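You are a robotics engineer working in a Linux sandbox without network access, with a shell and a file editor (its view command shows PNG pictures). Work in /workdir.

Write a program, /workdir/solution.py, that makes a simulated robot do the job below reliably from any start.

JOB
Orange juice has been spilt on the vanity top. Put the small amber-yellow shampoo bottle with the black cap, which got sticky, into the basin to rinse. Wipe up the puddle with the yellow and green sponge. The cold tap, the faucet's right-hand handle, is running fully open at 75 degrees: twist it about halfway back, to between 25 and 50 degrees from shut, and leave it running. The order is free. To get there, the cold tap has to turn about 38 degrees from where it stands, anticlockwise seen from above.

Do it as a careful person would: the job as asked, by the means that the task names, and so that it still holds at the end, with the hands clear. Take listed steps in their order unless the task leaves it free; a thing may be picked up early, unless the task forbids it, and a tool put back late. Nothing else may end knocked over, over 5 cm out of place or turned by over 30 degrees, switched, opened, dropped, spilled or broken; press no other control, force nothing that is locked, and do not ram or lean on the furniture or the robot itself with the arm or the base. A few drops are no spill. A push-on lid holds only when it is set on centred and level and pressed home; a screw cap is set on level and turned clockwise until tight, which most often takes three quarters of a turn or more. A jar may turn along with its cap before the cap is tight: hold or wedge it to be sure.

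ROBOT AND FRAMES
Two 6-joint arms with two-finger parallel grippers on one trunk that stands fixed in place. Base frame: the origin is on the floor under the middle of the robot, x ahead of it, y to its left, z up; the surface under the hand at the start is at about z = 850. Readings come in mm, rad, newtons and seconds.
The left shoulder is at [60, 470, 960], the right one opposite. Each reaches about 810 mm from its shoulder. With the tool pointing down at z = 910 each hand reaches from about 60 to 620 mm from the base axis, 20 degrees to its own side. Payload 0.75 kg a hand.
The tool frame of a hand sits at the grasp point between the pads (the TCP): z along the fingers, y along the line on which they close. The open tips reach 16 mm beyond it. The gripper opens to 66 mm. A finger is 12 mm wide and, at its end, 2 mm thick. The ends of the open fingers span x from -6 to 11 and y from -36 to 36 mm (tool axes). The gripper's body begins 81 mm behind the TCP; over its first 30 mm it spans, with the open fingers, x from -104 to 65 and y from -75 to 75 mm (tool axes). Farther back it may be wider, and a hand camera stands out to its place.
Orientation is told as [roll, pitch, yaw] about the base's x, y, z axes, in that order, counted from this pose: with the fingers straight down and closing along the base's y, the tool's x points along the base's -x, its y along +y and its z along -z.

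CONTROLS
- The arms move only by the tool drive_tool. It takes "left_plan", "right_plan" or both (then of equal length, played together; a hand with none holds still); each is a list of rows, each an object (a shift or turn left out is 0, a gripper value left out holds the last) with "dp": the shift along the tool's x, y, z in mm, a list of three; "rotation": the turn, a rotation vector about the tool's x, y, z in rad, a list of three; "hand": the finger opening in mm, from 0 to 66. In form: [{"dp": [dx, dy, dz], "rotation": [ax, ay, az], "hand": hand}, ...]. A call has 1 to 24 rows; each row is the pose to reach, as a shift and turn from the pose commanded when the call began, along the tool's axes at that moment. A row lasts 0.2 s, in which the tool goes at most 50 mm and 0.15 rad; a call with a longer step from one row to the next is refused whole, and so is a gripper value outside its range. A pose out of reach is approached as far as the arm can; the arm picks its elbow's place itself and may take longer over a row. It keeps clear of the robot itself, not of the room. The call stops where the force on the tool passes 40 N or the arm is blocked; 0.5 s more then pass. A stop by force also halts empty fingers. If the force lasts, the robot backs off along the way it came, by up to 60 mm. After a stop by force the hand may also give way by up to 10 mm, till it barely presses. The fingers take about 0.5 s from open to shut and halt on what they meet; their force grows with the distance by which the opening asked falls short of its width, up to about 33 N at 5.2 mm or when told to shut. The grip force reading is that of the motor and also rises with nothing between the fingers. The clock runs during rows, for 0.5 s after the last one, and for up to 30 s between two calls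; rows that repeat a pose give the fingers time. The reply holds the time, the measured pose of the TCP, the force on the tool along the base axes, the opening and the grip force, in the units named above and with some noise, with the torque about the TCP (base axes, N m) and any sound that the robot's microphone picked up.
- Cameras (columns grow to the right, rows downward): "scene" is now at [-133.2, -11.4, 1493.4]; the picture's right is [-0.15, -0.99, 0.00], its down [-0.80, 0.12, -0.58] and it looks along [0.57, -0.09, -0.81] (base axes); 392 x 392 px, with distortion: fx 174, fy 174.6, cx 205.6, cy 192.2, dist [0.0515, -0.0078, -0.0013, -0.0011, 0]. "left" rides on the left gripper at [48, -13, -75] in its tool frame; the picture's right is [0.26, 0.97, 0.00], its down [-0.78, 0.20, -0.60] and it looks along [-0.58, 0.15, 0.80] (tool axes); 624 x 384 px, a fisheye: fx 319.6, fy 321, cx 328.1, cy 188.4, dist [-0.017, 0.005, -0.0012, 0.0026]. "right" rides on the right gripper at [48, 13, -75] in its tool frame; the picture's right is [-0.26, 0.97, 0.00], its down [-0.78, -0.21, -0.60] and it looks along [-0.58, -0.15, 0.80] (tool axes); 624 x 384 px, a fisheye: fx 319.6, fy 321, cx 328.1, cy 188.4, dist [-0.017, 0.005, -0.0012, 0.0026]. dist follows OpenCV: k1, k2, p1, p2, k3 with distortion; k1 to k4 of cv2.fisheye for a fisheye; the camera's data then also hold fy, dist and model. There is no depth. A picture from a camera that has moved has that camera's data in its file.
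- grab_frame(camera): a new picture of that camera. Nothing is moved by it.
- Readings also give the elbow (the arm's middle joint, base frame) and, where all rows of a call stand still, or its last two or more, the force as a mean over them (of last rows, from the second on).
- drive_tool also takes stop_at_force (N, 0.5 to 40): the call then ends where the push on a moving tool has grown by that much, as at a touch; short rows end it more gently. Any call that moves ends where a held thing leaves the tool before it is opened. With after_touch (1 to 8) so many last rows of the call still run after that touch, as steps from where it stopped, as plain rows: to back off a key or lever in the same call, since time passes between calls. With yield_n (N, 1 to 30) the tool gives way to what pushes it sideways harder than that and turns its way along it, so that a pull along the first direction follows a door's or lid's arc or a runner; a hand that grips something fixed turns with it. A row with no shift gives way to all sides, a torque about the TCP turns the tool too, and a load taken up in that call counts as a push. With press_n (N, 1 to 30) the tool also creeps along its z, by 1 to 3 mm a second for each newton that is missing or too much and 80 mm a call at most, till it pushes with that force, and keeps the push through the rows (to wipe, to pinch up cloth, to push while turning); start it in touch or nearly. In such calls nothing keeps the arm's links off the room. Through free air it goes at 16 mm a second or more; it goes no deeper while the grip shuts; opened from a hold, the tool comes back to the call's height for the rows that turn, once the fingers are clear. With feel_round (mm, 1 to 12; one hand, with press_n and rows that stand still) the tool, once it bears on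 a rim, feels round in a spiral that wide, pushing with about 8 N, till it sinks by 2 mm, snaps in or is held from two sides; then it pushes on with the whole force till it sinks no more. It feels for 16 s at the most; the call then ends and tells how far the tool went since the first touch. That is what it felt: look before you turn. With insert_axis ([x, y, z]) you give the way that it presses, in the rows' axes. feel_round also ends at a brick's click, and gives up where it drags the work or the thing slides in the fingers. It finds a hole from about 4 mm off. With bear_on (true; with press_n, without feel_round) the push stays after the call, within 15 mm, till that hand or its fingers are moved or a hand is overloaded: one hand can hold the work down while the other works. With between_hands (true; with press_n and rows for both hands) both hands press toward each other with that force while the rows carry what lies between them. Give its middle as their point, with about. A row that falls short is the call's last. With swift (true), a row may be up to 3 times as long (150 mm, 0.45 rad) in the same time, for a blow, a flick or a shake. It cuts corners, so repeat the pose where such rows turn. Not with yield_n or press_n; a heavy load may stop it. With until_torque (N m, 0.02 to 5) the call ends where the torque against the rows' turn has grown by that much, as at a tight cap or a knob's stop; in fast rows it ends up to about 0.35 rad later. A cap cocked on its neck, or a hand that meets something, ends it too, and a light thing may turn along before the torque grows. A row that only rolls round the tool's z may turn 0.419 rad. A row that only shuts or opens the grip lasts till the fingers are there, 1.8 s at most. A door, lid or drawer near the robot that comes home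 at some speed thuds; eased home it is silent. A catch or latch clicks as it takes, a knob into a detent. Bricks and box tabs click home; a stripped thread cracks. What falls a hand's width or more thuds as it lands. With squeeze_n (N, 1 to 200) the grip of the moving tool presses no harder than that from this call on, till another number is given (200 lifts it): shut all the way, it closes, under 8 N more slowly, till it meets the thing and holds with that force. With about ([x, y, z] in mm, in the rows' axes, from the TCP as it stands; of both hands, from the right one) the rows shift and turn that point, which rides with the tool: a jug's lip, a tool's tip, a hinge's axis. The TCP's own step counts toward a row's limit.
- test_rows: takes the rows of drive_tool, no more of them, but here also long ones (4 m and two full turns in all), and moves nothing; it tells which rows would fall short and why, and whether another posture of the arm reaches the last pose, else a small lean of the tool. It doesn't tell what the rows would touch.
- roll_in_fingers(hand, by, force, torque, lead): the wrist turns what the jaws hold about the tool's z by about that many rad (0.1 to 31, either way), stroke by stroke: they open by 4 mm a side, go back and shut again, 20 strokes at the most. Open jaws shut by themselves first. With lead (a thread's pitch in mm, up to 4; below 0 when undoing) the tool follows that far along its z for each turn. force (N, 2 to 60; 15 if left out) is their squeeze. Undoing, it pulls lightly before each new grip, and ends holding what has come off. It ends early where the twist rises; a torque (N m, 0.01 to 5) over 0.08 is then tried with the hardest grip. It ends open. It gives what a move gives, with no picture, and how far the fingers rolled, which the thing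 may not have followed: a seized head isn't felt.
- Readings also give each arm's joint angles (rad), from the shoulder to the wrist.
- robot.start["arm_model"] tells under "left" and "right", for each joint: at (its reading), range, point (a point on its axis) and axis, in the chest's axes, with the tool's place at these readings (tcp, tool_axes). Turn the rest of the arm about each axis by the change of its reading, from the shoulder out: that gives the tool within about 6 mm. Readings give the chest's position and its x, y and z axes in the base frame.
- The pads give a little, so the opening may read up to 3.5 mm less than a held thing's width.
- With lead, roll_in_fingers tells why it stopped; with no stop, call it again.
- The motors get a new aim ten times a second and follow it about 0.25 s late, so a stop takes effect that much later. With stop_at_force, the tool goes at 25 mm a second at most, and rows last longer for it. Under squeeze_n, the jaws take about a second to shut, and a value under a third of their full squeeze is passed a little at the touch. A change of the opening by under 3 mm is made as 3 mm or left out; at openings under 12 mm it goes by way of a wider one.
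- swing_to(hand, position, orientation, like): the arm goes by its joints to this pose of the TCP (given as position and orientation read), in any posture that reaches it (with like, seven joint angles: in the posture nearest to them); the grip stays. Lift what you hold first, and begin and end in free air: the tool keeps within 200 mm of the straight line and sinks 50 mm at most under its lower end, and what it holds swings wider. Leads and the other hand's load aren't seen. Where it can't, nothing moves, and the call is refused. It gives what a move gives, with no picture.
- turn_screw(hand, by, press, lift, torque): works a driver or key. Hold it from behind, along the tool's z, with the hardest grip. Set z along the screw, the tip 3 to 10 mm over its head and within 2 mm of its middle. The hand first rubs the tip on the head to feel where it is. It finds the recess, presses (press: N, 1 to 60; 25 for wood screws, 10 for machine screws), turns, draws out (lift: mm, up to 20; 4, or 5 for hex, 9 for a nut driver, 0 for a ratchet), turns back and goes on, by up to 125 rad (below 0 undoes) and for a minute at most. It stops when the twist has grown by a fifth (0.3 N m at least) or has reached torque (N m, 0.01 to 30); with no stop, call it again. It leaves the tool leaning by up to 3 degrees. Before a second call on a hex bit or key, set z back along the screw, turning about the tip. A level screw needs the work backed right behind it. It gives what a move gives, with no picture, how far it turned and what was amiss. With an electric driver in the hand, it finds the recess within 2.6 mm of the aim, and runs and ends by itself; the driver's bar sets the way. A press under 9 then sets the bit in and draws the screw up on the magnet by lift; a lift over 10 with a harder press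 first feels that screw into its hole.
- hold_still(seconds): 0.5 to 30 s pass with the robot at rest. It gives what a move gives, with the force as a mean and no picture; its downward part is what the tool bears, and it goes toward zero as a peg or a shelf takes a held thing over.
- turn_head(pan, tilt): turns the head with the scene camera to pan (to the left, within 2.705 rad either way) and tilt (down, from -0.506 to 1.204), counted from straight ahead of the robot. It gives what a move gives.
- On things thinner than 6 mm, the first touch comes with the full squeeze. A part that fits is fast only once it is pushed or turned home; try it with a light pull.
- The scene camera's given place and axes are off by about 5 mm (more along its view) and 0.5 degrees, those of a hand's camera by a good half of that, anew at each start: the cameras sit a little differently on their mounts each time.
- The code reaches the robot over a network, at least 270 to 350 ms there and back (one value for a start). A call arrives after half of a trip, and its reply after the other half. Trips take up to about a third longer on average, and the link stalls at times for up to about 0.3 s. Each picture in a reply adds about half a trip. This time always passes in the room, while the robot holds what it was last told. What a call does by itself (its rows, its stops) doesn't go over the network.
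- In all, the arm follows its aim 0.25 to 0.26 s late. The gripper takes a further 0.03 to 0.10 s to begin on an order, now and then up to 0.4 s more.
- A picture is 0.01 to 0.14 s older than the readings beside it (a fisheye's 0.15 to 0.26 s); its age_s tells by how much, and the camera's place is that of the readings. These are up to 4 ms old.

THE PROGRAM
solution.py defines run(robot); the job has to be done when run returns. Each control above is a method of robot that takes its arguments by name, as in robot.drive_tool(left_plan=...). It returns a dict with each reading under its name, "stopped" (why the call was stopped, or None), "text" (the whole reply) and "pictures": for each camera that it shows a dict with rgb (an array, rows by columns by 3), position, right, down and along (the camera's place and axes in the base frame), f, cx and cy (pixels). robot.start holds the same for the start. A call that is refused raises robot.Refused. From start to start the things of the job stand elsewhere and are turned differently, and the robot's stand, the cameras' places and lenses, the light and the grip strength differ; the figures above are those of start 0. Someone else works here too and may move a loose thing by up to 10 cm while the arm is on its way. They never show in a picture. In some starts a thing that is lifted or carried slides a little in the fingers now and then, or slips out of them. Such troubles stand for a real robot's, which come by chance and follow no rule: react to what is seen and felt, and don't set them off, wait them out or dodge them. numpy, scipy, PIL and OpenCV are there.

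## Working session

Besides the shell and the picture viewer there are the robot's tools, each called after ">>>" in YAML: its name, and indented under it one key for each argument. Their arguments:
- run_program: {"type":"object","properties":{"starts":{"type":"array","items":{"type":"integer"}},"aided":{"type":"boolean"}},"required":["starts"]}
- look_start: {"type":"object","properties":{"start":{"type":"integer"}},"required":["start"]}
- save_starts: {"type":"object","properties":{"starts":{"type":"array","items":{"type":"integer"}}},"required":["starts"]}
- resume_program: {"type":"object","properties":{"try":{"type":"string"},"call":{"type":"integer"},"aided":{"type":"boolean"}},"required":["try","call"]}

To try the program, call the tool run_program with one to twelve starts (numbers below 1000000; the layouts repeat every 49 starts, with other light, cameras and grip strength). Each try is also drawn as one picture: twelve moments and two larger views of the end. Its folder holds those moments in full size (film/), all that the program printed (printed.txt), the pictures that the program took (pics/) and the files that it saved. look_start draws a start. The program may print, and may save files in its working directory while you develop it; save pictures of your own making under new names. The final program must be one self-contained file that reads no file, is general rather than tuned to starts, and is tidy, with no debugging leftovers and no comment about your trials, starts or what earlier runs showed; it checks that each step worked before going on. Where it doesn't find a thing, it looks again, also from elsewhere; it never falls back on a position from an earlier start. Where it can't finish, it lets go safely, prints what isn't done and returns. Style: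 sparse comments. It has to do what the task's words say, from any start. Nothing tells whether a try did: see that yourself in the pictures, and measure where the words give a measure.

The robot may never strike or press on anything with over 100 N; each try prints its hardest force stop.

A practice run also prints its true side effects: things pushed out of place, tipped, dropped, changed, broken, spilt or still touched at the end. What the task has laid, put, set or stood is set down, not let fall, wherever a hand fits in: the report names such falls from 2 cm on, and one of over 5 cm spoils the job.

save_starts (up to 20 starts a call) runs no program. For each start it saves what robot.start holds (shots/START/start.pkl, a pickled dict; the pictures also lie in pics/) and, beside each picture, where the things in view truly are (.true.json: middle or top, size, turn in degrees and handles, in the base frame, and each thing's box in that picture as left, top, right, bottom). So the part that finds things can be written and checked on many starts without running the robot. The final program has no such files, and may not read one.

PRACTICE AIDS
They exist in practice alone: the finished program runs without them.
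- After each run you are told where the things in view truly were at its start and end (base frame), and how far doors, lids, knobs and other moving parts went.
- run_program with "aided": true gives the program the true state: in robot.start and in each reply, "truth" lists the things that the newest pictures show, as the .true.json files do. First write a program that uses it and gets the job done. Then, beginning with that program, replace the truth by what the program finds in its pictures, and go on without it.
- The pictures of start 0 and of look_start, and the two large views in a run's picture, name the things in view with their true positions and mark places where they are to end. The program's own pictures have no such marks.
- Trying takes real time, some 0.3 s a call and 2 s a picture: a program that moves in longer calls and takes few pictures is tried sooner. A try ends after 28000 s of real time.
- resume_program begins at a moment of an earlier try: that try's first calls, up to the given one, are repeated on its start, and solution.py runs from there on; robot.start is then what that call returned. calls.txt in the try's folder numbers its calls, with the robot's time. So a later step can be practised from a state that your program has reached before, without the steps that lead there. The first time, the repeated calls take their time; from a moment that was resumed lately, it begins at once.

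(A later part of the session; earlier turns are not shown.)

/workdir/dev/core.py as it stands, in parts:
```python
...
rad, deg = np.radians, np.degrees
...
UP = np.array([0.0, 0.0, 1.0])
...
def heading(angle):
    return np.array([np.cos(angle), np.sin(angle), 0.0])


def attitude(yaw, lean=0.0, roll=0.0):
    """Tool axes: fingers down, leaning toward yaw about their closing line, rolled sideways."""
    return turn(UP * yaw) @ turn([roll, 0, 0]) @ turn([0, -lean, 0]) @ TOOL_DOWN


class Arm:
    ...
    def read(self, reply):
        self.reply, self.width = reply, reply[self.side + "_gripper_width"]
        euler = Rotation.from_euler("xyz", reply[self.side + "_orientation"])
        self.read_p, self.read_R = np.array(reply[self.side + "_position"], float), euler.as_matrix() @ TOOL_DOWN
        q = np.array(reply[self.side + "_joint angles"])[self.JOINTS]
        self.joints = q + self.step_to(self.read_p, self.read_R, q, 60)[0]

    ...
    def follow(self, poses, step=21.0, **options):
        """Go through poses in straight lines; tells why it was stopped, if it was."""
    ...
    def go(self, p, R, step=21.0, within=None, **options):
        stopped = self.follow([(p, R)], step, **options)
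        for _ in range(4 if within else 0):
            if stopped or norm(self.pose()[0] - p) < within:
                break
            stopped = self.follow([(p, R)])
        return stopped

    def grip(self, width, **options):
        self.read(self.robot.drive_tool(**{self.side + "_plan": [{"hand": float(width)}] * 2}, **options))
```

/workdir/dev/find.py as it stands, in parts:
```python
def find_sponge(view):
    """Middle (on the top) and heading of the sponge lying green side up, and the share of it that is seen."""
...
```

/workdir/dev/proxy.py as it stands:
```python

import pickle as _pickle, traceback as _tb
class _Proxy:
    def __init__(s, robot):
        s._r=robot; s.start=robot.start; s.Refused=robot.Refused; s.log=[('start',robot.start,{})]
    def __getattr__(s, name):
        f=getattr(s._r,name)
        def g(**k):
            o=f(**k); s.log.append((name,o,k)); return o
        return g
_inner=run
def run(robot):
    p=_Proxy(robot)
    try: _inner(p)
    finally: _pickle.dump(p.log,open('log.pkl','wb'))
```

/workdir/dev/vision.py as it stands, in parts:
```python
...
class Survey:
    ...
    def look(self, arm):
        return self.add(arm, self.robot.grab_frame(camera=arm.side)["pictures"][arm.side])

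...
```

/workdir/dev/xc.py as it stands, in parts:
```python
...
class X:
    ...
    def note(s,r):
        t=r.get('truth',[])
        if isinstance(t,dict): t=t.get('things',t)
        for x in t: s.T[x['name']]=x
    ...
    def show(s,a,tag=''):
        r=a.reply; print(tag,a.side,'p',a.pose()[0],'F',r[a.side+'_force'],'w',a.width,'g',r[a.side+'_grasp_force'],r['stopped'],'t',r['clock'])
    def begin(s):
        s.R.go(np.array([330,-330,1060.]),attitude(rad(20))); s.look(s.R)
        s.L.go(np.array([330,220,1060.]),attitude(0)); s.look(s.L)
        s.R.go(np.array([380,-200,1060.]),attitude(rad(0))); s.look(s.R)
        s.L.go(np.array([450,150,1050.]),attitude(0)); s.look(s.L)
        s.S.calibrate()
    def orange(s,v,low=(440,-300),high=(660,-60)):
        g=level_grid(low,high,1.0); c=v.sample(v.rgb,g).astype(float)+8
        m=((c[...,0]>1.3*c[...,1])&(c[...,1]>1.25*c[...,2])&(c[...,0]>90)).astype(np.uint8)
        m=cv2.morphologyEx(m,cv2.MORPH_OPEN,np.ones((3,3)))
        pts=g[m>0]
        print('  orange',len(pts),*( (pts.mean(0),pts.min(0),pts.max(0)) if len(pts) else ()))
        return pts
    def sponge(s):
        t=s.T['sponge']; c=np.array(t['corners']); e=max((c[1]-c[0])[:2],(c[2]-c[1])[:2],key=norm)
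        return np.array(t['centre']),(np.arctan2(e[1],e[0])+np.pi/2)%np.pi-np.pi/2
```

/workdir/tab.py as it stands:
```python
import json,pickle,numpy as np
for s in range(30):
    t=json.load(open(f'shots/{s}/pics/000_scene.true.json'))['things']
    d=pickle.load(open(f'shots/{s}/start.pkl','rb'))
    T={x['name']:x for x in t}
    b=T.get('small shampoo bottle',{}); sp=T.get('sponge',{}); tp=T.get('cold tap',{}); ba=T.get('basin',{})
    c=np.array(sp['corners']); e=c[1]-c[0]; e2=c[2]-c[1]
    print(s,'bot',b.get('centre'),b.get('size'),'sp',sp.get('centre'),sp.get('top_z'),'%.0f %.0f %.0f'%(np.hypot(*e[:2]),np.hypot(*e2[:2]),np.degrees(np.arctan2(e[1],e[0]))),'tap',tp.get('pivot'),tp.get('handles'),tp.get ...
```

View /tmp/m.png

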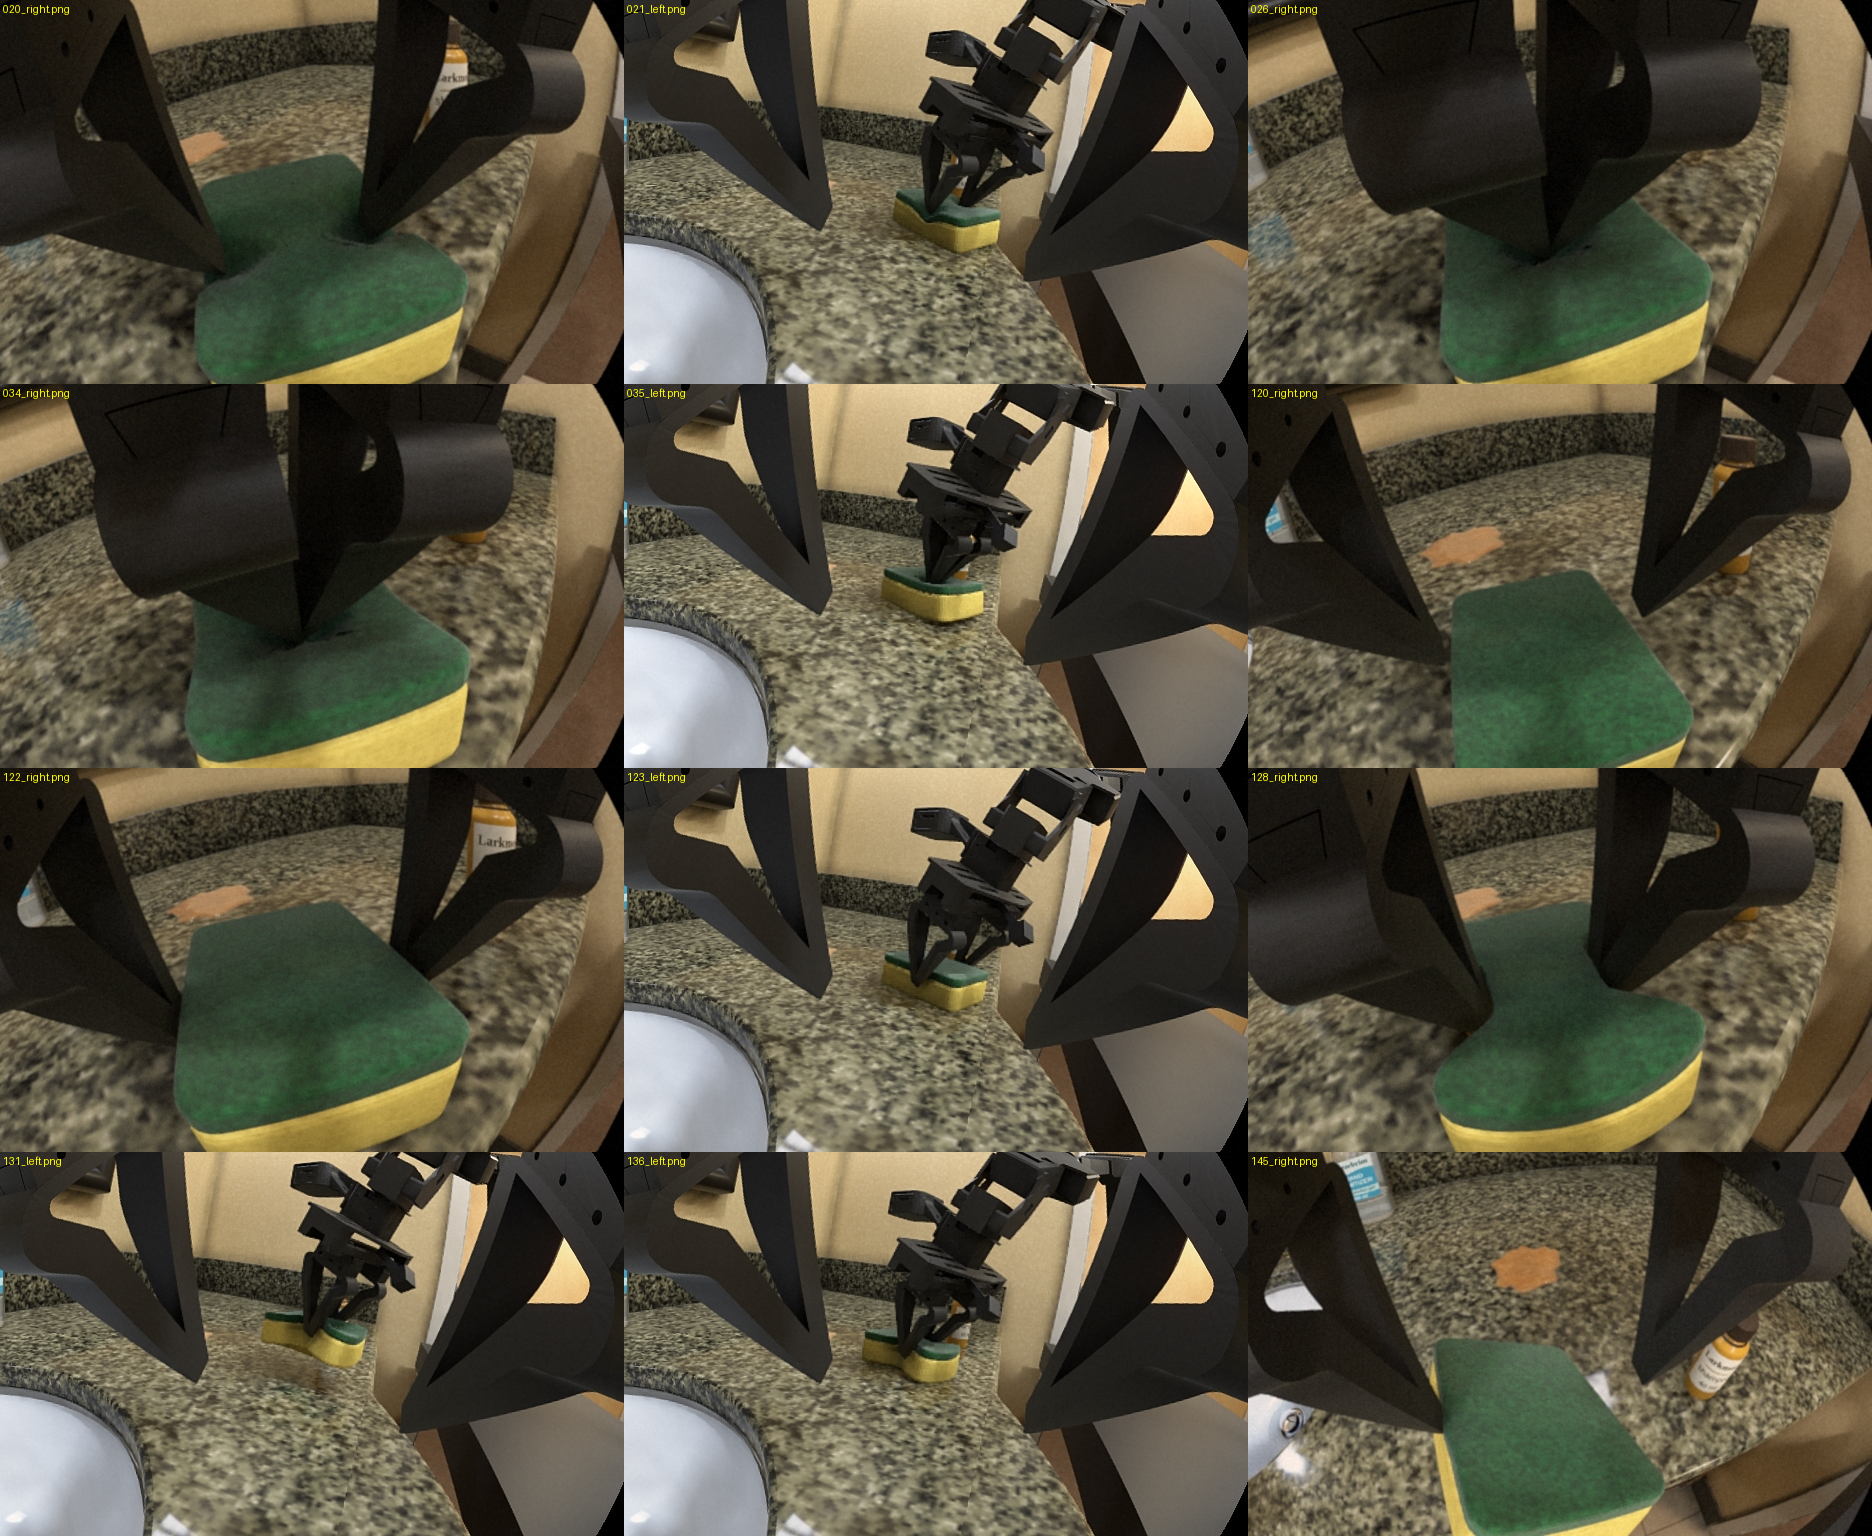

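```bash
cd /workdir; cat > dev/x6.py <<'EOF'
def run(robot):
    x=X(robot); x.begin(); R=x.R; L=x.L
    L.go(np.array([330,130,930.]),attitude(rad(-85),rad(40)))
    R.go(np.array([330,-110,1000.]),attitude(0)); sp=find_sponge(x.look(R)); home=sp.middle
    def side(): x.note(robot.grab_frame(camera='left'))
    def tr(tag):
        t=x.T['sponge']; print(tag,t['centre'],t['top_z'],[c[2] for c in t['corners']]); x.show(R)
    lean=32
    for kind,err,rel in (('roll',3,'slow'),('roll',-3,'roll'),('plain',2,'steps'),('plain',-2,'plain'),('roll',0,'side'),('plain',0,'roll')):
        print('=====',kind,err,rel)
        yaw=(np.arctan2(sp.axis[1],sp.axis[0])+np.pi/2)%np.pi-np.pi/2; A=attitude(yaw,rad(lean)); tip=A@[2.5,0,16]
        R.go(sp.middle+UP*44-tip,A,within=2); s2=find_sponge(x.look(R)); print(sp,s2); sp=s2 or sp
        yaw=(np.arctan2(sp.axis[1],sp.axis[0])+np.pi/2)%np.pi-np.pi/2; A=attitude(yaw,rad(lean)); tip=A@[2.5,0,16]
        n=np.cross(UP,heading(yaw)); mid=sp.middle+n*err+heading(yaw)*5
        def pose(rho,dy,dz):
            B=attitude(yaw,rad(lean),rad(rho)); return mid+n*(33+dy)+UP*(32+dz)-B@[2.5,33,16],B
        if kind=='roll':
            R.go(*pose(-16,7,10),within=2); R.go(*pose(-16,7,-11),step=8)
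            R.go(*pose(-16,-5,-11),step=4); side(); tr('push')
            R.follow([pose(-8,-6,-9),pose(0,-7,-9),pose(0,-7,-22)],step=4)
        else:
            R.go(*pose(0,0,6),within=1); R.go(*pose(0,0,-22),step=8)
        x.look(R); side(); tr('down')
        R.grip(0,squeeze_n=12); R.grip(0); p=R.pose()[0]; x.look(R); tr('grip')
        R.go(p+UP*35,A); side(); tr('lift')
        q=np.r_[(home-tip)[:2]+heading(yaw)[:2]*5,p[2]]; R.go(q+UP*30,A); R.go(q,A,step=8); R.grip(66); R.grip(66); side(); tr('open')
        mid=R.pose()[0]+tip; d=mid[2]-882; mid[2]=850
        if rel=='slow':
            R.go(*pose(0,0,d/2),step=.6); side(); tr('half'); R.go(*pose(0,0,8),step=.6)
        if rel=='steps':
            R.go(*pose(0,0,d/2)); side(); tr('half'); R.read(robot.hold_still(seconds=3)); side(); tr('half+3'); R.go(*pose(0,0,8))
        if rel=='plain':
            R.go(*pose(0,0,8))
        if rel=='roll':
            R.follow([pose(-10,-7,-14),pose(-20,-14,-14)],step=3); side(); tr('rolled'); R.follow([pose(-20,-6,-14),pose(-20,-6,8)],step=8)
        if rel=='side':
            R.follow([pose(0,-8,d*2/3),pose(0,0,d/3),pose(0,-8,0),pose(0,0,8)],step=3)
        side(); tr('out'); R.read(robot.hold_still(seconds=3)); side(); tr('out+3'); R.read(robot.hold_still(seconds=6)); side(); tr('out+9')
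        R.go(R.pose()[0]+UP*30,A)
        R.go(np.array([330,-110,1000.]),attitude(0)); sp=find_sponge(x.look(R)); tr('free')
        if not sp: break
EOF
cat dev/core.py dev/vision.py dev/find.py dev/xc.py dev/x6.py dev/proxy.py > solution.py
```

```text
(no output)
```

>>> run_program:
  starts: [3]
  aided: true

```text
start 3: the program ran to its end; ended at 315 s after 195 calls; force stops 0; side effects: none; picture: runs/012_start3/film.png
truly, at the start (base frame, mm): small shampoo bottle middle [363.0, -263.0, 893.0], turned -128.0 degrees; basin top [513.0, 270.0, 682.0], turned -90.0 degrees; sponge middle [348.0, -92.0, 866.0]; cold tap middle [720.0, 210.0, 915.0], turned to 75.0 degrees (shut 0.0, open 75.0); lid middle [363.0, -263.0, 932.0], turned -128.0 degrees; drain stopper middle [513.0, 270.0, 694.0], slid to 0.0 (shut 0.0, open 10.0); sanitiser pump middle [763.0, 62.0, 1059.0], slid to -0.0 (shut 0.0, open 13.0)
truly, at the end (base frame, mm): small shampoo bottle middle [363.0, -263.0, 893.0], turned -128.0 degrees; basin top [513.0, 270.0, 682.0], turned -90.0 degrees; sponge middle [360.0, -96.0, 866.0]; cold tap middle [720.0, 210.0, 915.0], turned to 75.0 degrees (shut 0.0, open 75.0); lid middle [363.0, -263.0, 932.0], turned -128.0 degrees; drain stopper middle [513.0, 270.0, 694.0], slid to 0.0 (shut 0.0, open 10.0); hand sanitiser bottle middle [767.0, 61.0, 941.0], turned -98.0 degrees
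truly, parts that move: cold tap turns from 0 (shut) to 75 (open) degrees: 75 at the start, 75 to 75 on the way, 75 at the end; drain stopper slides from 0 (shut) to 10 (open) mm: 0 at the start, 0 to 0 on the way, 0 at the end; sanitiser pump slides from 0 (shut) to 13 (open) mm: -0 at the start, -0 to -0 on the way, -0 at the end; drain knob slides from 0 (shut) to 30 (open) mm: -0 at the start, -0 to -0 on the way, -0 at the end; hot tap turns from 0 (shut) to 75 (open) degrees: 0 at the start, 0 to 0 on the way, 0 at the end
g 0.3 None t 249.1
out+3 [323.0, -125.0, 866.0] 883.0 [879.0, 879.0, 854.0, 854.0]
 right p [352.6 -87.1 898.3] F [-7.9, -16.2, -0.5] w 65.8 g 0.1 None t 253.4
out+9 [323.0, -125.0, 866.0] 883.0 [879.0, 879.0, 854.0, 854.0]
 right p [352.7 -87.1 898.3] F [-8.0, -16.3, 0.3] w 65.8 g 0.1 None t 260.8
  look right True true [ 329.  -110.4 1001.5] res [-0.1 -0.2  0.2] [0.2 0.2 0.2] dq [-0.3 -0.1  0.2  1.5 -2.1 -1.2]
free [323.0, -125.0, 866.0] 882.0 [853.0, 879.0, 879.0, 853.0]
 right p [ 329.  -110.4 1001.5] F [-0.9, 1.5, -7.1] w 65.7 g 0.0 None t 265.5
===== plain 0 roll
  look right True true [ 324.1 -117.5  908.7] res [0.4 0.3 0.1] [-0.  -0.2 -0. ] dq [-0.3 -0.1  0.2  1.5 -2.1 -1.2]
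Thing(middle=array([ 328.5, -122.8,  850. ]), axis=array([ 0.8, -0.6,  0. ]), fit=np.float32(0.9049355)) Thing(middle=array([ 328.3, -122.5,  850. ]), axis=array([ 0.8, -0.6,  0. ]), fit=np.float32(0.92752105))
  look right True true [ 326.4 -122.9  875.6] res [ 0.1 -0.1 -0.1] [ 0.1 -0.   0. ] dq [-0.3 -0.1  0.2  1.5 -2.1 -1.2]
down [323.0, -125.0, 866.0] 882.0 [853.0, 853.0, 853.0, 853.0]
 right p [ 326.4 -122.9  875.6] F [1.8, 2.2, 5.7] w 65.7 g 0.3 None t 277.9
  look right True true [ 326.3 -122.6  874.8] res [0.1 0.2 0.2] [ 0.1 -0.   0. ] dq [-0.3 -0.1  0.2  1.5 -2.1 -1.2]
grip [322.0, -125.0, 866.0] 883.0 [854.0, 854.0, 854.0, 854.0]
 right p [ 326.3 -122.6  874.8] F [0.0, 0.6, 4.2] w 38.1 g 8.7 None t 282.8
lift [321.0, -125.0, 897.0] 915.0 [885.0, 884.0, 885.0, 886.0]
 right p [ 325.3 -122.5  908.2] F [1.4, 1.7, -7.0] w 44.9 g 5.4 None t 285.2
open [352.0, -91.0, 866.0] 882.0 [879.0, 879.0, 853.0, 853.0]
 right p [355.6 -87.6 877.6] F [0.6, 3.4, 1.6] w 65.5 g 0.0 None t 291.9
rolled [344.0, -101.0, 877.0] 903.0 [886.0, 876.0, 867.0, 877.0]
 right p [351.3 -93.7 890.7] F [-10.0, -18.8, -0.8] w 65.6 g 0.1 None t 294.6
out [349.0, -96.0, 896.0] 925.0 [908.0, 893.0, 885.0, 899.0]
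 right p [356.8 -87.6 910. ] F [-0.4, 0.3, -7.9] w 65.6 g 0.1 None t 297.0
out+3 [349.0, -96.0, 896.0] 925.0 [908.0, 893.0, 885.0, 899.0]
 right p [356.8 -87.7 910.4] F [0.7, 0.9, -8.2] w 65.6 g 0.0 None t 301.3
out+9 [349.0, -96.0, 896.0] 925.0 [908.0, 893.0, 885.0, 899.0]
 right p [356.8 -87.6 910.4] F [-0.1, 0.8, -7.8] w 65.6 g 0.2 None t 308.6
  look right True true [ 331.  -111.3 1002.1] res [-0.  -0.2  0.9] [0.2 0.1 0.4] dq [-0.3 -0.1  0.2  1.5 -2.1 -1.2]
free [360.0, -96.0, 866.0] 882.0 [879.0, 867.0, 879.0, 853.0]
 right p [ 331.  -111.3 1002.1] F [1.4, 2.9, -7.5] w 65.5 g 0.0 None t 314.0
```

```bash
cd /workdir; grep -v "^  look" runs/012_start3/printed.txt | grep -v ^Thing | awk '/^ right/{printf "  |%s\n",$0;next} /^=====/{print;next} {printf "%s",$0}' | cut -c1-200
```

```text
===== roll 3 slow
push [346.0, -95.0, 866.0] 882.0 [853.0, 853.0, 879.0, 879.0]  | right p [352.5 -85.8 890.1] F [11.2, 22.1, -2.0] w 66.0 g 0.0 None t 32.6
down [346.0, -95.0, 866.0] 882.0 [879.0, 867.0, 853.0, 853.0]  | right p [351.  -92.5 880.2] F [2.1, 3.2, 5.6] w 66.0 g 0.1 None t 35.7
grip [347.0, -94.0, 867.0] 883.0 [854.0, 854.0, 855.0, 854.0]  | right p [351.5 -92.4 879.9] F [-3.1, -7.4, 3.9] w 32.6 g 8.6 None t 40.9
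lift [346.0, -96.0, 893.0] 912.0 [880.0, 881.0, 883.0, 882.0]  | right p [351.4 -93.  909.4] F [-1.1, -0.3, -7.7] w 27.1 g 9.8 None t 42.8
open [349.0, -90.0, 866.0] 882.0 [853.0, 867.0, 853.0, 853.0]  | right p [353.6 -87.9 883.3] F [-4.2, -10.4, -2.1] w 65.8 g 0.1 None t 49.3
half [348.0, -91.0, 866.0] 882.0 [879.0, 867.0, 879.0, 853.0]  | right p [352.1 -88.1 884.9] F [1.3, 3.8, -8.3] w 65.8 g 0.1 None t 53.0
out [348.0, -91.0, 866.0] 882.0 [879.0, 867.0, 879.0, 879.0]  | right p [353.8 -87.6 903.9] F [-0.3, -0.9, -8.4] w 65.8 g 0.0 None t 62.0
out+3 [348.0, -91.0, 866.0] 882.0 [879.0, 867.0, 879.0, 879.0]  | right p [353.8 -87.6 903.9] F [-0.7, -0.6, -7.3] w 65.8 g 0.1 None t 66.3
out+9 [348.0, -91.0, 866.0] 882.0 [879.0, 867.0, 879.0, 879.0]  | right p [353.8 -87.6 903.9] F [0.4, -0.2, -8.0] w 65.8 g 0.1 None t 73.6
free [348.0, -91.0, 866.0] 882.0 [879.0, 867.0, 879.0, 879.0]  | right p [ 329.6 -110.5 1001.3] F [0.2, 0.4, -6.8] w 65.8 g 0.2 None t 78.1
===== roll -3 roll
push [344.0, -98.0, 866.0] 882.0 [853.0, 853.0, 879.0, 879.0]  | right p [350.2 -89.8 889.9] F [10.5, 20.9, -2.1] w 65.8 g 0.1 None t 88.2
down [342.0, -101.0, 871.0] 894.0 [865.0, 867.0, 877.0, 877.0]  | right p [346.9 -96.1 880.9] F [-3.6, -5.2, 5.0] w 66.0 g 0.6 None t 91.1
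grip [343.0, -101.0, 870.0] 894.0 [867.0, 869.0, 853.0, 867.0]  | right p [348.4 -95.2 881.2] F [1.5, 3.7, 8.0] w 30.5 g 8.7 None t 96.5
lift [342.0, -104.0, 891.0] 923.0 [901.0, 901.0, 884.0, 885.0]  | right p [348.3 -95.3 913.1] F [-0.6, -0.3, -7.7] w 22.1 g 7.7 None t 98.5
open [344.0, -108.0, 870.0] 895.0 [868.0, 869.0, 876.0, 876.0]  | right p [357.1 -86.6 889.7] F [0.7, 0.2, 2.0] w 65.3 g 0.1 None t 106.2
rolled [335.0, -120.0, 882.0] 917.0 [899.0, 896.0, 866.0, 869.0]  | right p [349.7 -96.5 885.1] F [-9.8, -18.6, 1.9] w 66.0 g 0.2 None t 108.6
out [349.0, -97.0, 866.0] 882.0 [853.0, 867.0, 853.0, 853.0]  | right p [355.  -83.9 908.3] F [-0.7, -1.1, -7.3] w 65.8 g 0.1 None t 111.0
out+3 [349.0, -97.0, 866.0] 882.0 [853.0, 867.0, 853.0, 853.0]  | right p [355.1 -83.9 908.6] F [-0.2, -1.5, -7.6] w 65.8 g 0.1 None t 115.3
out+9 [349.0, -97.0, 866.0] 882.0 [853.0, 867.0, 853.0, 853.0]  | right p [355.1 -83.9 908.6] F [0.1, -1.2, -7.3] w 65.8 g 0.1 None t 122.6
free [349.0, -97.0, 866.0] 882.0 [853.0, 867.0, 853.0, 853.0]  | right p [ 331.  -110.5 1001.2] F [-1.2, 0.1, -8.0] w 65.8 g 0.1 None t 127.9
===== plain 2 steps
down [348.0, -99.0, 868.0] 890.0 [859.0, 863.0, 878.0, 878.0]  | right p [355.1 -91.4 880.2] F [-1.3, 2.2, 10.1] w 66.0 g 0.7 None t 136.2
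grip [349.0, -98.0, 866.0] 887.0 [857.0, 860.0, 854.0, 853.0]  | right p [356.1 -92.7 878.9] F [-3.8, -6.7, 8.2] w 30.6 g 8.9 None t 141.8
lift [346.0, -98.0, 880.0] 911.0 [889.0, 886.0, 876.0, 876.0]  | right p [354.1 -91.4 906.6] F [0.7, 3.2, -7.3] w 18.9 g 6.1 None t 143.7
open [340.0, -108.0, 875.0] 909.0 [886.0, 892.0, 869.0, 867.0]  | right p [354.8 -88.  886.6] F [0.2, -0.4, 9.3] w 65.8 g 0.0 None t 150.0
half [338.0, -109.0, 878.0] 912.0 [891.0, 894.0, 868.0, 866.0]  | right p [353.5 -89.2 890.1] F [-7.5, -14.3, 5.2] w 66.0 g 1.0 None t 151.5
half+3 [338.0, -109.0, 878.0] 912.0 [891.0, 894.0, 868.0, 866.0]  | right p [353.6 -89.  890. ] F [-6.3, -13.5, 4.5] w 66.0 g 0.4 None t 155.8
out [340.0, -107.0, 880.0] 914.0 [889.0, 893.0, 872.0, 870.0]  | right p [354.5 -89.3 900.2] F [-0.8, -1.0, -6.3] w 65.9 g 0.1 None t 157.3
out+3 [340.0, -107.0, 880.0] 914.0 [889.0, 893.0, 872.0, 870.0]  | right p [354.3 -89.  900.9] F [-1.1, -1.3, -5.8] w 65.9 g 0.1 None t 161.7
out+9 [340.0, -107.0, 880.0] 914.0 [889.0, 893.0, 872.0, 870.0]  | right p [354.3 -89.  900.9] F [-1.7, -0.7, -6.0] w 65.9 g 0.0 None t 169.1
free [354.0, -89.0, 866.0] 882.0 [853.0, 867.0, 853.0, 879.0]  | right p [ 332.1 -110.4 1000.2] F [-1.1, 0.8, -7.7] w 65.9 g 0.1 None t 173.7
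===== plain -2 plain
down [354.0, -89.0, 866.0] 882.0 [879.0, 879.0, 879.0, 879.0]  | right p [356.9 -86.5 877.9] F [0.4, 3.2, 4.8] w 65.9 g 0.0 None t 186.5
grip [354.0, -90.0, 866.0] 883.0 [854.0, 855.0, 854.0, 854.0]  | right p [357.1 -87.  877.3] F [-3.6, -9.4, 4.7] w 34.1 g 9.0 None t 191.7
lift [353.0, -89.0, 894.0] 913.0 [882.0, 883.0, 884.0, 883.0]  | right p [356.5 -86.1 909.1] F [1.9, 5.6, -6.2] w 28.6 g 10.4 None t 194.0
open [351.0, -92.0, 866.0] 882.0 [853.0, 853.0, 853.0, 853.0]  | right p [353.9 -88.8 882.6] F [-4.7, -11.1, -1.6] w 66.0 g 0.0 None t 200.3
out [351.0, -93.0, 866.0] 882.0 [867.0, 879.0, 853.0, 853.0]  | right p [352.8 -89.1 899.4] F [-0.7, -0.7, -8.0] w 66.0 g 0.0 None t 202.1
out+3 [351.0, -93.0, 866.0] 882.0 [867.0, 879.0, 853.0, 853.0]  | right p [352.8 -89.2 899.6] F [-1.6, 0.2, -7.6] w 66.0 g 0.0 None t 206.4
out+9 [351.0, -93.0, 866.0] 882.0 [867.0, 879.0, 853.0, 853.0]  | right p [352.8 -89.2 899.7] F [-0.7, -0.9, -8.2] w 66.0 g 0.0 None t 213.7
free [351.0, -93.0, 866.0] 882.0 [867.0, 879.0, 853.0, 853.0]  | right p [ 331.1 -110.7 1002.9] F [-0.9, -0.2, -6.9] w 66.0 g 0.0 None t 218.5
===== roll 0 side
push [346.0, -99.0, 866.0] 882.0 [853.0, 853.0, 879.0, 879.0]  | right p [353.7 -89.8 888.8] F [10.5, 22.2, -1.5] w 66.0 g 0.0 None t 227.9
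down [345.0, -101.0, 870.0] 892.0 [863.0, 865.0, 877.0, 877.0]  | right p [350.3 -95.3 881.6] F [-0.2, 2.1, 9.0] w 66.0 g 0.0 None t 230.9
grip [345.0, -101.0, 869.0] 892.0 [863.0, 866.0, 853.0, 868.0]  | right p [350.6 -95.6 881.6] F [-2.8, -4.8, 7.1] w 30.2 g 8.1 None t 236.4
lift [343.0, -106.0, 886.0] 919.0 [891.0, 898.0, 884.0, 875.0]  | right p [351.5 -97.3 911.2] F [0.0, -0.6, -8.1] w 19.6 g 6.3 None t 238.3
open [331.0, -118.0, 866.0] 885.0 [856.0, 858.0, 853.0, 869.0]  | right p [356.  -85.1 887.7] F [0.5, 1.2, 1.6] w 65.2 g 0.0 None t 245.2
out [323.0, -125.0, 866.0] 883.0 [879.0, 879.0, 854.0, 854.0]  | right p [352.6 -87.3 898.3] F [-7.4, -17.3, -1.0] w 65.8 g 0.3 None t 249.1
out+3 [323.0, -125.0, 866.0] 883.0 [879.0, 879.0, 854.0, 854.0]  | right p [352.6 -87.1 898.3] F [-7.9, -16.2, -0.5] w 65.8 g 0.1 None t 253.4
out+9 [323.0, -125.0, 866.0] 883.0 [879.0, 879.0, 854.0, 854.0]  | right p [352.7 -87.1 898.3] F [-8.0, -16.3, 0.3] w 65.8 g 0.1 None t 260.8
free [323.0, -125.0, 866.0] 882.0 [853.0, 879.0, 879.0, 853.0]  | right p [ 329.  -110.4 1001.5] F [-0.9, 1.5, -7.1] w 65.7 g 0.0 None t 265.5
===== plain 0 roll
down [323.0, -125.0, 866.0] 882.0 [853.0, 853.0, 853.0, 853.0]  | right p [ 326.4 -122.9  875.6] F [1.8, 2.2, 5.7] w 65.7 g 0.3 None t 277.9
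grip [322.0, -125.0, 866.0] 883.0 [854.0, 854.0, 854.0, 854.0]  | right p [ 326.3 -122.6  874.8] F [0.0, 0.6, 4.2] w 38.1 g 8.7 None t 282.8
lift [321.0, -125.0, 897.0] 915.0 [885.0, 884.0, 885.0, 886.0]  | right p [ 325.3 -122.5  908.2] F [1.4, 1.7, -7.0] w 44.9 g 5.4 None t 285.2
open [352.0, -91.0, 866.0] 882.0 [879.0, 879.0, 853.0, 853.0]  | right p [355.6 -87.6 877.6] F [0.6, 3.4, 1.6] w 65.5 g 0.0 None t 291.9
rolled [344.0, -101.0, 877.0] 903.0 [886.0, 876.0, 867.0, 877.0]  | right p [351.3 -93.7 890.7] F [-10.0, -18.8, -0.8] w 65.6 g 0.1 None t 294.6
out [349.0, -96.0, 896.0] 925.0 [908.0, 893.0, 885.0, 899.0]  | right p [356.8 -87.6 910. ] F [-0.4, 0.3, -7.9] w 65.6 g 0.1 None t 297.0
out+3 [349.0, -96.0, 896.0] 925.0 [908.0, 893.0, 885.0, 899.0]  | right p [356.8 -87.7 910.4] F [0.7, 0.9, -8.2] w 65.6 g 0.0 None t 301.3
out+9 [349.0, -96.0, 896.0] 925.0 [908.0, 893.0, 885.0, 899.0]  | right p [356.8 -87.6 910.4] F [-0.1, 0.8, -7.8] w 65.6 g 0.2 None t 308.6
free [360.0, -96.0, 866.0] 882.0 [879.0, 867.0, 879.0, 853.0]  | right p [ 331.  -111.3 1002.1] F [1.4, 2.9, -7.5] w 65.5 g 0.0 None t 314.0
```

```bash
cd /workdir; python3 tab.py; cat dev/x4.py; cat dev/x2.py
```

```text
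0 bot [477.0, -236.0, 893.0] [32.0, 32.0, 86.0] sp [608.0, -70.0, 866.0] 882.0 60 89 170 tap [745.0, 167.0, 910.0] [[699.0, 155.0, 917.0]] 75.0 basin [513.0, 220.0, 682.0] -90.0 [] [-0.152, 0.951]
1 bot [452.0, -236.0, 893.0] [32.0, 32.0, 86.0] sp [402.0, -27.0, 866.0] 882.0 61 90 153 tap [745.0, 217.0, 910.0] [[699.0, 205.0, 917.0]] 75.0 basin [513.0, 270.0, 682.0] -90.0 ['drain stopper'] [0.11, 0.723]
2 bot [329.0, -92.0, 893.0] [32.0, 32.0, 86.0] sp [420.0, -117.0, 866.0] 882.0 90 60 156 tap [745.0, 167.0, 910.0] [[699.0, 154.0, 917.0]] 75.0 basin [513.0, 220.0, 682.0] -90.0 [] [0.152, 0.963]
3 bot [363.0, -263.0, 893.0] [32.0, 32.0, 86.0] sp [348.0, -92.0, 866.0] 882.0 90 59 148 tap [745.0, 217.0, 910.0] [[699.0, 204.0, 917.0]] 75.0 basin [513.0, 270.0, 682.0] -90.0 ['drain stopper', 'sanitiser pump'] [-0.089, 0.84]
4 bot [352.0, -176.0, 893.0] [32.0, 32.0, 86.0] sp [401.0, -56.0, 866.0] 882.0 59 90 173 tap [745.0, 217.0, 910.0] [[699.0, 205.0, 917.0]] 75.0 basin [513.0, 270.0, 682.0] -90.0 ['drain stopper'] [0.021, 0.667]
5 bot [363.0, -268.0, 893.0] [32.0, 32.0, 86.0] sp [390.0, -88.0, 866.0] 882.0 60 89 115 tap [745.0, 217.0, 910.0] [[699.0, 204.0, 917.0]] 75.0 basin [513.0, 270.0, 682.0] -90.0 ['drain stopper', 'hot tap', 'drain knob', 'sanitiser pump', 'hand sanitiser bottle'] [-0.087, 0.71]
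6 bot [432.0, -309.0, 893.0] [32.0, 32.0, 86.0] sp [442.0, -77.0, 866.0] 882.0 59 90 165 tap [745.0, 167.0, 910.0] [[699.0, 154.0, 917.0]] 75.0 basin [513.0, 220.0, 682.0] -90.0 ['drain stopper'] [-0.01, 0.812]
7 bot [413.0, -69.0, 893.0] [32.0, 32.0, 86.0] sp [515.0, -26.0, 866.0] 882.0 89 60 139 tap [745.0, 217.0, 910.0] [[699.0, 205.0, 917.0]] 75.0 basin [513.0, 270.0, 682.0] -90.0 ['drain stopper'] [0.091, 0.785]
8 bot [514.0, -119.0, 893.0] [32.0, 32.0, 86.0] sp [421.0, -95.0, 866.0] 882.0 60 90 130 tap [745.0, 167.0, 910.0] [[699.0, 155.0, 917.0]] 75.0 basin [513.0, 220.0, 682.0] -90.0 ['drain stopper', 'hot tap', 'drain knob'] [-0.07, 0.887]
9 bot [331.0, -193.0, 893.0] [32.0, 32.0, 86.0] sp [561.0, -82.0, 866.0] 882.0 61 90 158 tap [745.0, 167.0, 910.0] [[699.0, 155.0, 917.0]] 75.0 basin [513.0, 220.0, 682.0] -90.0 ['drain stopper'] [0.042, 0.737]
10 bot [361.0, -91.0, 893.0] [32.0, 32.0, 86.0] sp [525.0, -30.0, 866.0] 882.0 89 60 148 tap [745.0, 217.0, 910.0] [[699.0, 205.0, 917.0]] 75.0 basin [513.0, 270.0, 682.0] -90.0 [] [0.157, 0.759]
11 bot [415.0, -170.0, 893.0] [32.0, 32.0, 86.0] sp [384.0, -21.0, 866.0] 882.0 89 60 122 tap [745.0, 217.0, 910.0] [[699.0, 205.0, 917.0]] 75.0 basin [513.0, 270.0, 682.0] -90.0 ['drain stopper', 'hot tap'] [-0.023, 0.927]
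12 bot [413.0, -245.0, 893.0] [32.0, 32.0, 86.0] sp [399.0, -122.0, 866.0] 882.0 60 90 111 tap [745.0, 217.0, 910.0] [[699.0, 204.0, 917.0]] 75.0 basin [513.0, 270.0, 682.0] -90.0 ['sanitiser pump'] [0.028, 0.841]
13 bot [358.0, -289.0, 893.0] [32.0, 32.0, 86.0] sp [411.0, -84.0, 866.0] 882.0 89 60 100 tap [745.0, 167.0, 910.0] [[699.0, 155.0, 917.0]] 75.0 basin [513.0, 220.0, 682.0] -90.0 ['drain stopper'] [-0.166, 0.941]
14 bot [374.0, -250.0, 893.0] [32.0, 32.0, 86.0] sp [347.0, -51.0, 866.0] 882.0 90 60 94 tap [745.0, 217.0, 910.0] [[699.0, 204.0, 917.0]] 75.0 basin [513.0, 270.0, 682.0] -90.0 [] [0.021, 0.885]
15 bot [463.0, -150.0, 893.0] [32.0, 32.0, 86.0] sp [412.0, -44.0, 866.0] 882.0 89 60 91 tap [745.0, 217.0, 910.0] [[699.0, 204.0, 917.0]] 75.0 basin [513.0, 270.0, 682.0] -90.0 ['sanitiser pump'] [0.033, 0.892]
16 bot [401.0, -115.0, 893.0] [32.0, 32.0, 86.0] sp [434.0, -32.0, 866.0] 882.0 90 60 166 tap [745.0, 217.0, 910.0] [[699.0, 204.0, 917.0]] 75.0 basin [513.0, 270.0, 682.0] -90.0 [] [-0.016, 0.719]
17 bot [492.0, -37.0, 893.0] [32.0, 32.0, 86.0] sp [371.0, -33.0, 866.0] 882.0 89 60 124 tap [745.0, 217.0, 910.0] [[699.0, 205.0, 917.0]] 75.0 basin [513.0, 270.0, 682.0] -90.0 ['drain stopper', 'hot tap', 'drain knob', 'sanitiser pump', 'hand sanitiser bottle'] [0.19, 0.62]
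18 bot [410.0, -152.0, 893.0] [32.0, 32.0, 86.0] sp [629.0, -21.0, 866.0] 882.0 60 90 109 tap [795.0, 217.0, 910.0] [[749.0, 205.0, 917.0]] 75.0 basin [563.0, 270.0, 682.0] -90.0 ['drain stopper'] [0.045, 0.777]
19 bot [366.0, -238.0, 893.0] [32.0, 32.0, 86.0] sp [419.0, -104.0, 866.0] 882.0 90 60 142 tap [745.0, 217.0, 910.0] [[699.0, 205.0, 917.0]] 75.0 basin [513.0, 270.0, 682.0] -90.0 ['drain stopper', 'sanitiser pump'] [0.028, 0.822]
20 bot [469.0, -253.0, 893.0] [32.0, 32.0, 86.0] sp [358.0, -23.0, 866.0] 882.0 89 60 175 tap [745.0, 217.0, 910.0] [[699.0, 204.0, 917.0]] 75.0 basin [513.0, 270.0, 682.0] -90.0 ['drain stopper', 'hot tap', 'drain knob', 'sanitiser pump', 'hand sanitiser bottle'] [0.068, 0.625]
21 bot [334.0, -141.0, 893.0] [32.0, 32.0, 86.0] sp [506.0, -43.0, 866.0] 882.0 89 60 177 tap [745.0, 217.0, 910.0] [[699.0, 204.0, 917.0]] 75.0 basin [513.0, 270.0, 682.0] -90.0 ['drain stopper', 'sanitiser pump', 'hot tap', 'drain knob'] [0.002, 0.696]
22 bot [345.0, -163.0, 893.0] [32.0, 32.0, 86.0] sp [542.0, -33.0, 866.0] 882.0 60 90 156 tap [745.0, 217.0, 910.0] [[699.0, 205.0, 917.0]] 75.0 basin [513.0, 270.0, 682.0] -90.0 ['drain stopper', 'sanitiser pump'] [0.033, 0.775]
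23 bot [389.0, -205.0, 893.0] [32.0, 32.0, 86.0] sp [354.0, -40.0, 866.0] 882.0 90 60 107 tap [745.0, 217.0, 910.0] [[699.0, 205.0, 917.0]] 75.0 basin [513.0, 270.0, 682.0] -90.0 [] [-0.031, 0.873]
24 bot [365.0, -189.0, 893.0] [32.0, 32.0, 86.0] sp [383.0, -48.0, 866.0] 882.0 60 90 159 tap [745.0, 217.0, 910.0] [[699.0, 204.0, 917.0]] 75.0 basin [513.0, 270.0, 682.0] -90.0 ['drain stopper'] [-0.086, 0.658]
25 bot [373.0, -48.0, 893.0] [32.0, 32.0, 86.0] sp [467.0, -50.0, 866.0] 882.0 59 89 167 tap [745.0, 217.0, 910.0] [[699.0, 204.0, 917.0]] 75.0 basin [513.0, 270.0, 682.0] -90.0 ['drain stopper'] [0.072, 0.653]
26 bot [425.0, -136.0, 893.0] [32.0, 32.0, 86.0] sp [430.0, -33.0, 866.0] 882.0 90 60 145 tap [745.0, 217.0, 910.0] [[699.0, 204.0, 917.0]] 75.0 basin [513.0, 270.0, 682.0] -90.0 ['drain stopper'] [0.035, 0.843]
27 bot [415.0, -211.0, 893.0] [32.0, 32.0, 86.0] sp [454.0, -40.0, 866.0] 882.0 90 60 94 tap [745.0, 217.0, 910.0] [[699.0, 205.0, 917.0]] 75.0 basin [513.0, 270.0, 682.0] -90.0 ['drain stopper', 'sanitiser pump'] [0.138, 0.71]
28 bot [386.0, -186.0, 893.0] [32.0, 32.0, 86.0] sp [421.0, -47.0, 866.0] 882.0 90 60 151 tap [745.0, 217.0, 910.0] [[699.0, 204.0, 917.0]] 75.0 basin [513.0, 270.0, 682.0] -90.0 ['drain stopper', 'hot tap', 'drain knob', 'sanitiser pump', 'hand sanitiser bottle'] [0.065, 0.862]
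29 bot [322.0, -48.0, 893.0] [32.0, 32.0, 86.0] sp [420.0, -42.0, 866.0] 882.0 60 91 101 tap [745.0, 217.0, 910.0] [[699.0, 204.0, 917.0]] 75.0 basin [513.0, 270.0, 682.0] -90.0 ['drain stopper', 'hot tap', 'drain knob', 'sanitiser pump'] [0.017, 0.901]
def run(robot):
    x=X(robot); x.begin(); R=x.R; L=x.L; B='small shampoo bottle'
    D=np.array(x.T['basin']['top']); L.go(np.array([330,330,1060.]),attitude(0))
    b=np.array(x.T[B]['centre']); d=b-R.shoulder; yaw=np.arctan2(d[1],d[0]); A=attitude(yaw,rad(20))
    g=np.r_[b[:2],903]-2.5*A[:,0]
    R.go(g+UP*110,A); x.look(R); R.go(g+UP*62,A,within=2); x.look(R); R.go(g,A,step=10); x.show(R); x.look(R)
    R.grip(0,squeeze_n=14); x.show(R,'grip'); x.look(R); print(x.T[B]); z=R.pose()[0][2]
    R.go(g+UP*50,A); x.show(R,'lift'); x.look(R); print(x.T[B])
    s=np.array([330,70,903.]); d=s-R.shoulder; A=attitude(np.arctan2(d[1],d[0]),rad(20))
    R.go(s+UP*50,A); x.look(R); print(x.T[B]); R.go(np.r_[s[:2],z+14],A); x.show(R,'above')
    R.go(np.r_[s[:2],z-10],A,step=2,stop_at_force=4); x.show(R,'down'); x.look(R); print(x.T[B])
    R.grip(66); x.look(R); print(x.T[B]); R.go(R.pose()[0]+UP*90,A); R.go(np.array([330,-300,1030.]),attitude(rad(20)))
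    b=np.array(x.T[B]['centre']); A=attitude(rad(-60)); g=np.r_[b[:2],905]-2.5*A[:,0]
    L.go(g+UP*110,A); x.look(L); L.go(g+UP*62,A,within=2); x.look(L); L.go(g,A,step=10); x.show(L); x.look(L)
    L.grip(0,squeeze_n=14); x.show(L,'grip'); x.look(L); print(x.T[B]); h=L.pose()[0][2]-850
    L.go(g+UP*25,A); x.look(L); print(x.T[B])
    A=attitude(rad(-90)); s=D+[-5,45,0]
    L.go(np.r_[s[:2],930],A); x.look(L); x.scene(); L.go(np.r_[s[:2],682+h+40],A,within=3); x.look(L); x.show(L,'above'); print(x.T[B])
    L.go(np.r_[s[:2],682+h-10],A,step=2.2,stop_at_force=4); x.show(L,'down'); x.look(L); x.scene(); print(x.T[B])
    L.grip(45); x.look(L); print(x.T[B]); L.grip(66); x.look(L); print(x.T[B])
    L.go(np.r_[s[:2],960],A); x.look(L); print(x.T[B]); L.go(np.array([330,330,1060.]),attitude(0))
    R.go(np.array([500,-185,1000.]),attitude(0)); v=x.look(R); pts=x.orange(v); P=pts.mean(0)
    c,yaw=x.sponge(); print(c,deg(yaw)); A=attitude(yaw,rad(25)); g=np.r_[c[:2],873]-2.5*A[:,0]-8*heading(yaw)
    R.go(g+UP*100,A); x.look(R)
    R.go(g+UP*34,A,within=1.5); x.look(R); x.show(R)
    R.go(g,A,step=10); x.show(R); x.look(R); print(x.T['sponge'])
    R.grip(34); x.show(R,'grip'); x.look(R); print(x.T['sponge']); z=R.pose()[0][2]
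    R.go(g+UP*30,A); x.show(R,'lift'); x.look(R); print(x.T['sponge'])
    d=P-R.shoulder; r0=norm(d[:2]); a0=np.arctan2(d[1],d[0])
    def at(dr,ds,dz): 
        a=a0+ds/r0; return np.r_[(R.shoulder+(r0+dr-8)*heading(a))[:2],z+dz],attitude(a,rad(25))
    R.go(*at(0,-85,25)); R.go(*at(0,-85,-6),step=5); x.show(R,'down'); x.look(R); print(x.T['sponge'])
    R.follow([at(0,s,-6) for s in range(-70,1,14)]); x.show(R,'mid'); x.look(R); print(x.T['sponge'])
    R.follow([at(0,s,-6) for s in range(14,71,14)]); x.show(R,'end'); x.look(R); print(x.T['sponge'])
    R.go(*at(0,70,30)); x.look(R); R.go(*at(-100,-170,60)); x.look(R)
    L.go(np.array([430,10,1050.]),attitude(rad(-45),rad(20))); x.orange(x.look(L)); L.go(np.array([330,330,1060.]),attitude(0))
    R.go(g+UP*30,A); R.go(g,A,step=6); R.grip(66); R.go(g+UP*100,A); x.look(R)
    R.go(np.array([500,-185,1000.]),attitude(0)); v=x.look(R); pts=x.orange(v)
def run(robot):
    x=X(robot); print(robot.start['truth']); x.begin(); L=x.L
    P=np.array(x.T['cold tap']['pivot'],float); P[2]=917
    def pose(a,back=0):
        F=P+48*heading(rad(a))-UP*7
        for yaw in np.arange(10,-30,-1):
            R=attitude(rad(yaw),rad(62)); p=F-R@[2.5,33,16]
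            if L.spare(p,R)>4: break
        return p-back*R[:,2],R
    L.go(P+[-165,13,133],attitude(rad(-25),rad(15))); x.look(L); print(x.T['cold tap'])
    p,R=pose(178,70); L.go(p+UP*30,R); x.look(L)
    p,R=pose(178,35); L.go(p,R,within=2); x.look(L)
    p,R=pose(178); L.go(p,R,step=10,within=2); x.look(L); x.show(L); x.scene()
    for a in range(184,228,7):
        p,R=pose(a); L.go(p,R,step=4); x.show(L,a); x.look(L); print('   want',p,'now',x.T['cold tap']['now'])
    for i in range(2):
        L.go(p,R,step=4); x.show(L,a); x.look(L); print('   want',p,'now',x.T['cold tap']['now'])
    p,R=pose(212); L.go(p,R,step=6)
    p,R=pose(212,70); L.go(p+UP*30,R); x.look(L)
    L.go(P+[-165,13,133],attitude(rad(-25),rad(15))); x.look(L); print(x.T['cold tap'])
    L.go(P+[-150,-30,120],attitude(rad(-5),rad(25))); x.look(L)
```

```bash
cd /workdir; cat > dev/x7.py <<'EOF'
def run(robot):
    x=X(robot); x.begin(); R=x.R; L=x.L
    L.go(np.array([430,130,980.]),attitude(rad(-70),rad(40)))
    R.go(np.array([480,-150,1020.]),attitude(rad(10))); v=x.look(R); sp=find_sponge(v); pts=x.orange(v); P=pts.mean(0); print(sp)
    def side(): x.note(robot.grab_frame(camera='left'))
    def tr(tag):
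        t=x.T['sponge']; p,A=R.pose(); c,yaw=x.sponge(); print(tag,t['centre'],t['top_z'],round(deg(yaw)),'tip',p+A@[2.5,0,16],'F',R.reply['right_force'],R.reply['stopped'])
    d=P-R.shoulder; yaw=np.arctan2(d[1],d[0]); A=attitude(yaw,rad(32)); tip=A@[2.5,0,16]; u=heading(yaw); n=np.cross(UP,u)
    def at(c,z=866): return np.r_[c[:2],z]-tip,A
    R.grip(40); R.go(*at(sp.middle,910),within=2); print(find_sponge(x.look(R))); R.go(*at(sp.middle),step=8); x.look(R); side(); tr('down')
    R.go(*at(P+n*85),step=12); x.look(R); side(); tr('near')
    R.go(*at(P-n*60),step=12); x.look(R); side(); tr('over')
    R.follow([at(P-n*60+u*28),at(P+n*60+u*28)],step=12); x.look(R); side(); tr('far')
    R.follow([at(P+n*60-u*28),at(P-n*60-u*28)],step=12); x.look(R); side(); tr('close')
    R.follow([at(P-n*120-u*28)],step=12); x.look(R); side(); tr('aside')
    for k in range(2):
        R.follow([at(P+n*s*60+u*r) for r,s in ((-28,-1),(-28,1),(0,1),(0,-1),(28,-1),(28,1),(14,1),(14,-1))],step=14); R.go(*at(P-n*120-u*28),step=14); x.look(R); side(); tr('again')
    R.go(*at(P),step=14); R.go(*at(sp.middle-u*40),step=14); x.look(R); side(); tr('home')
    R.go(R.pose()[0]+UP*60,A); side(); tr('up')
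    R.go(np.array([500,-185,1000.]),attitude(0)); v=x.look(R); pts=x.orange(v)
    L.go(np.array([330,330,1060.]),attitude(0)); R.go(np.array([330,-330,1060.]),attitude(0))
EOF
cat dev/core.py dev/vision.py dev/find.py dev/xc.py dev/x7.py dev/proxy.py > solution.py
```

```text
(no output)
```

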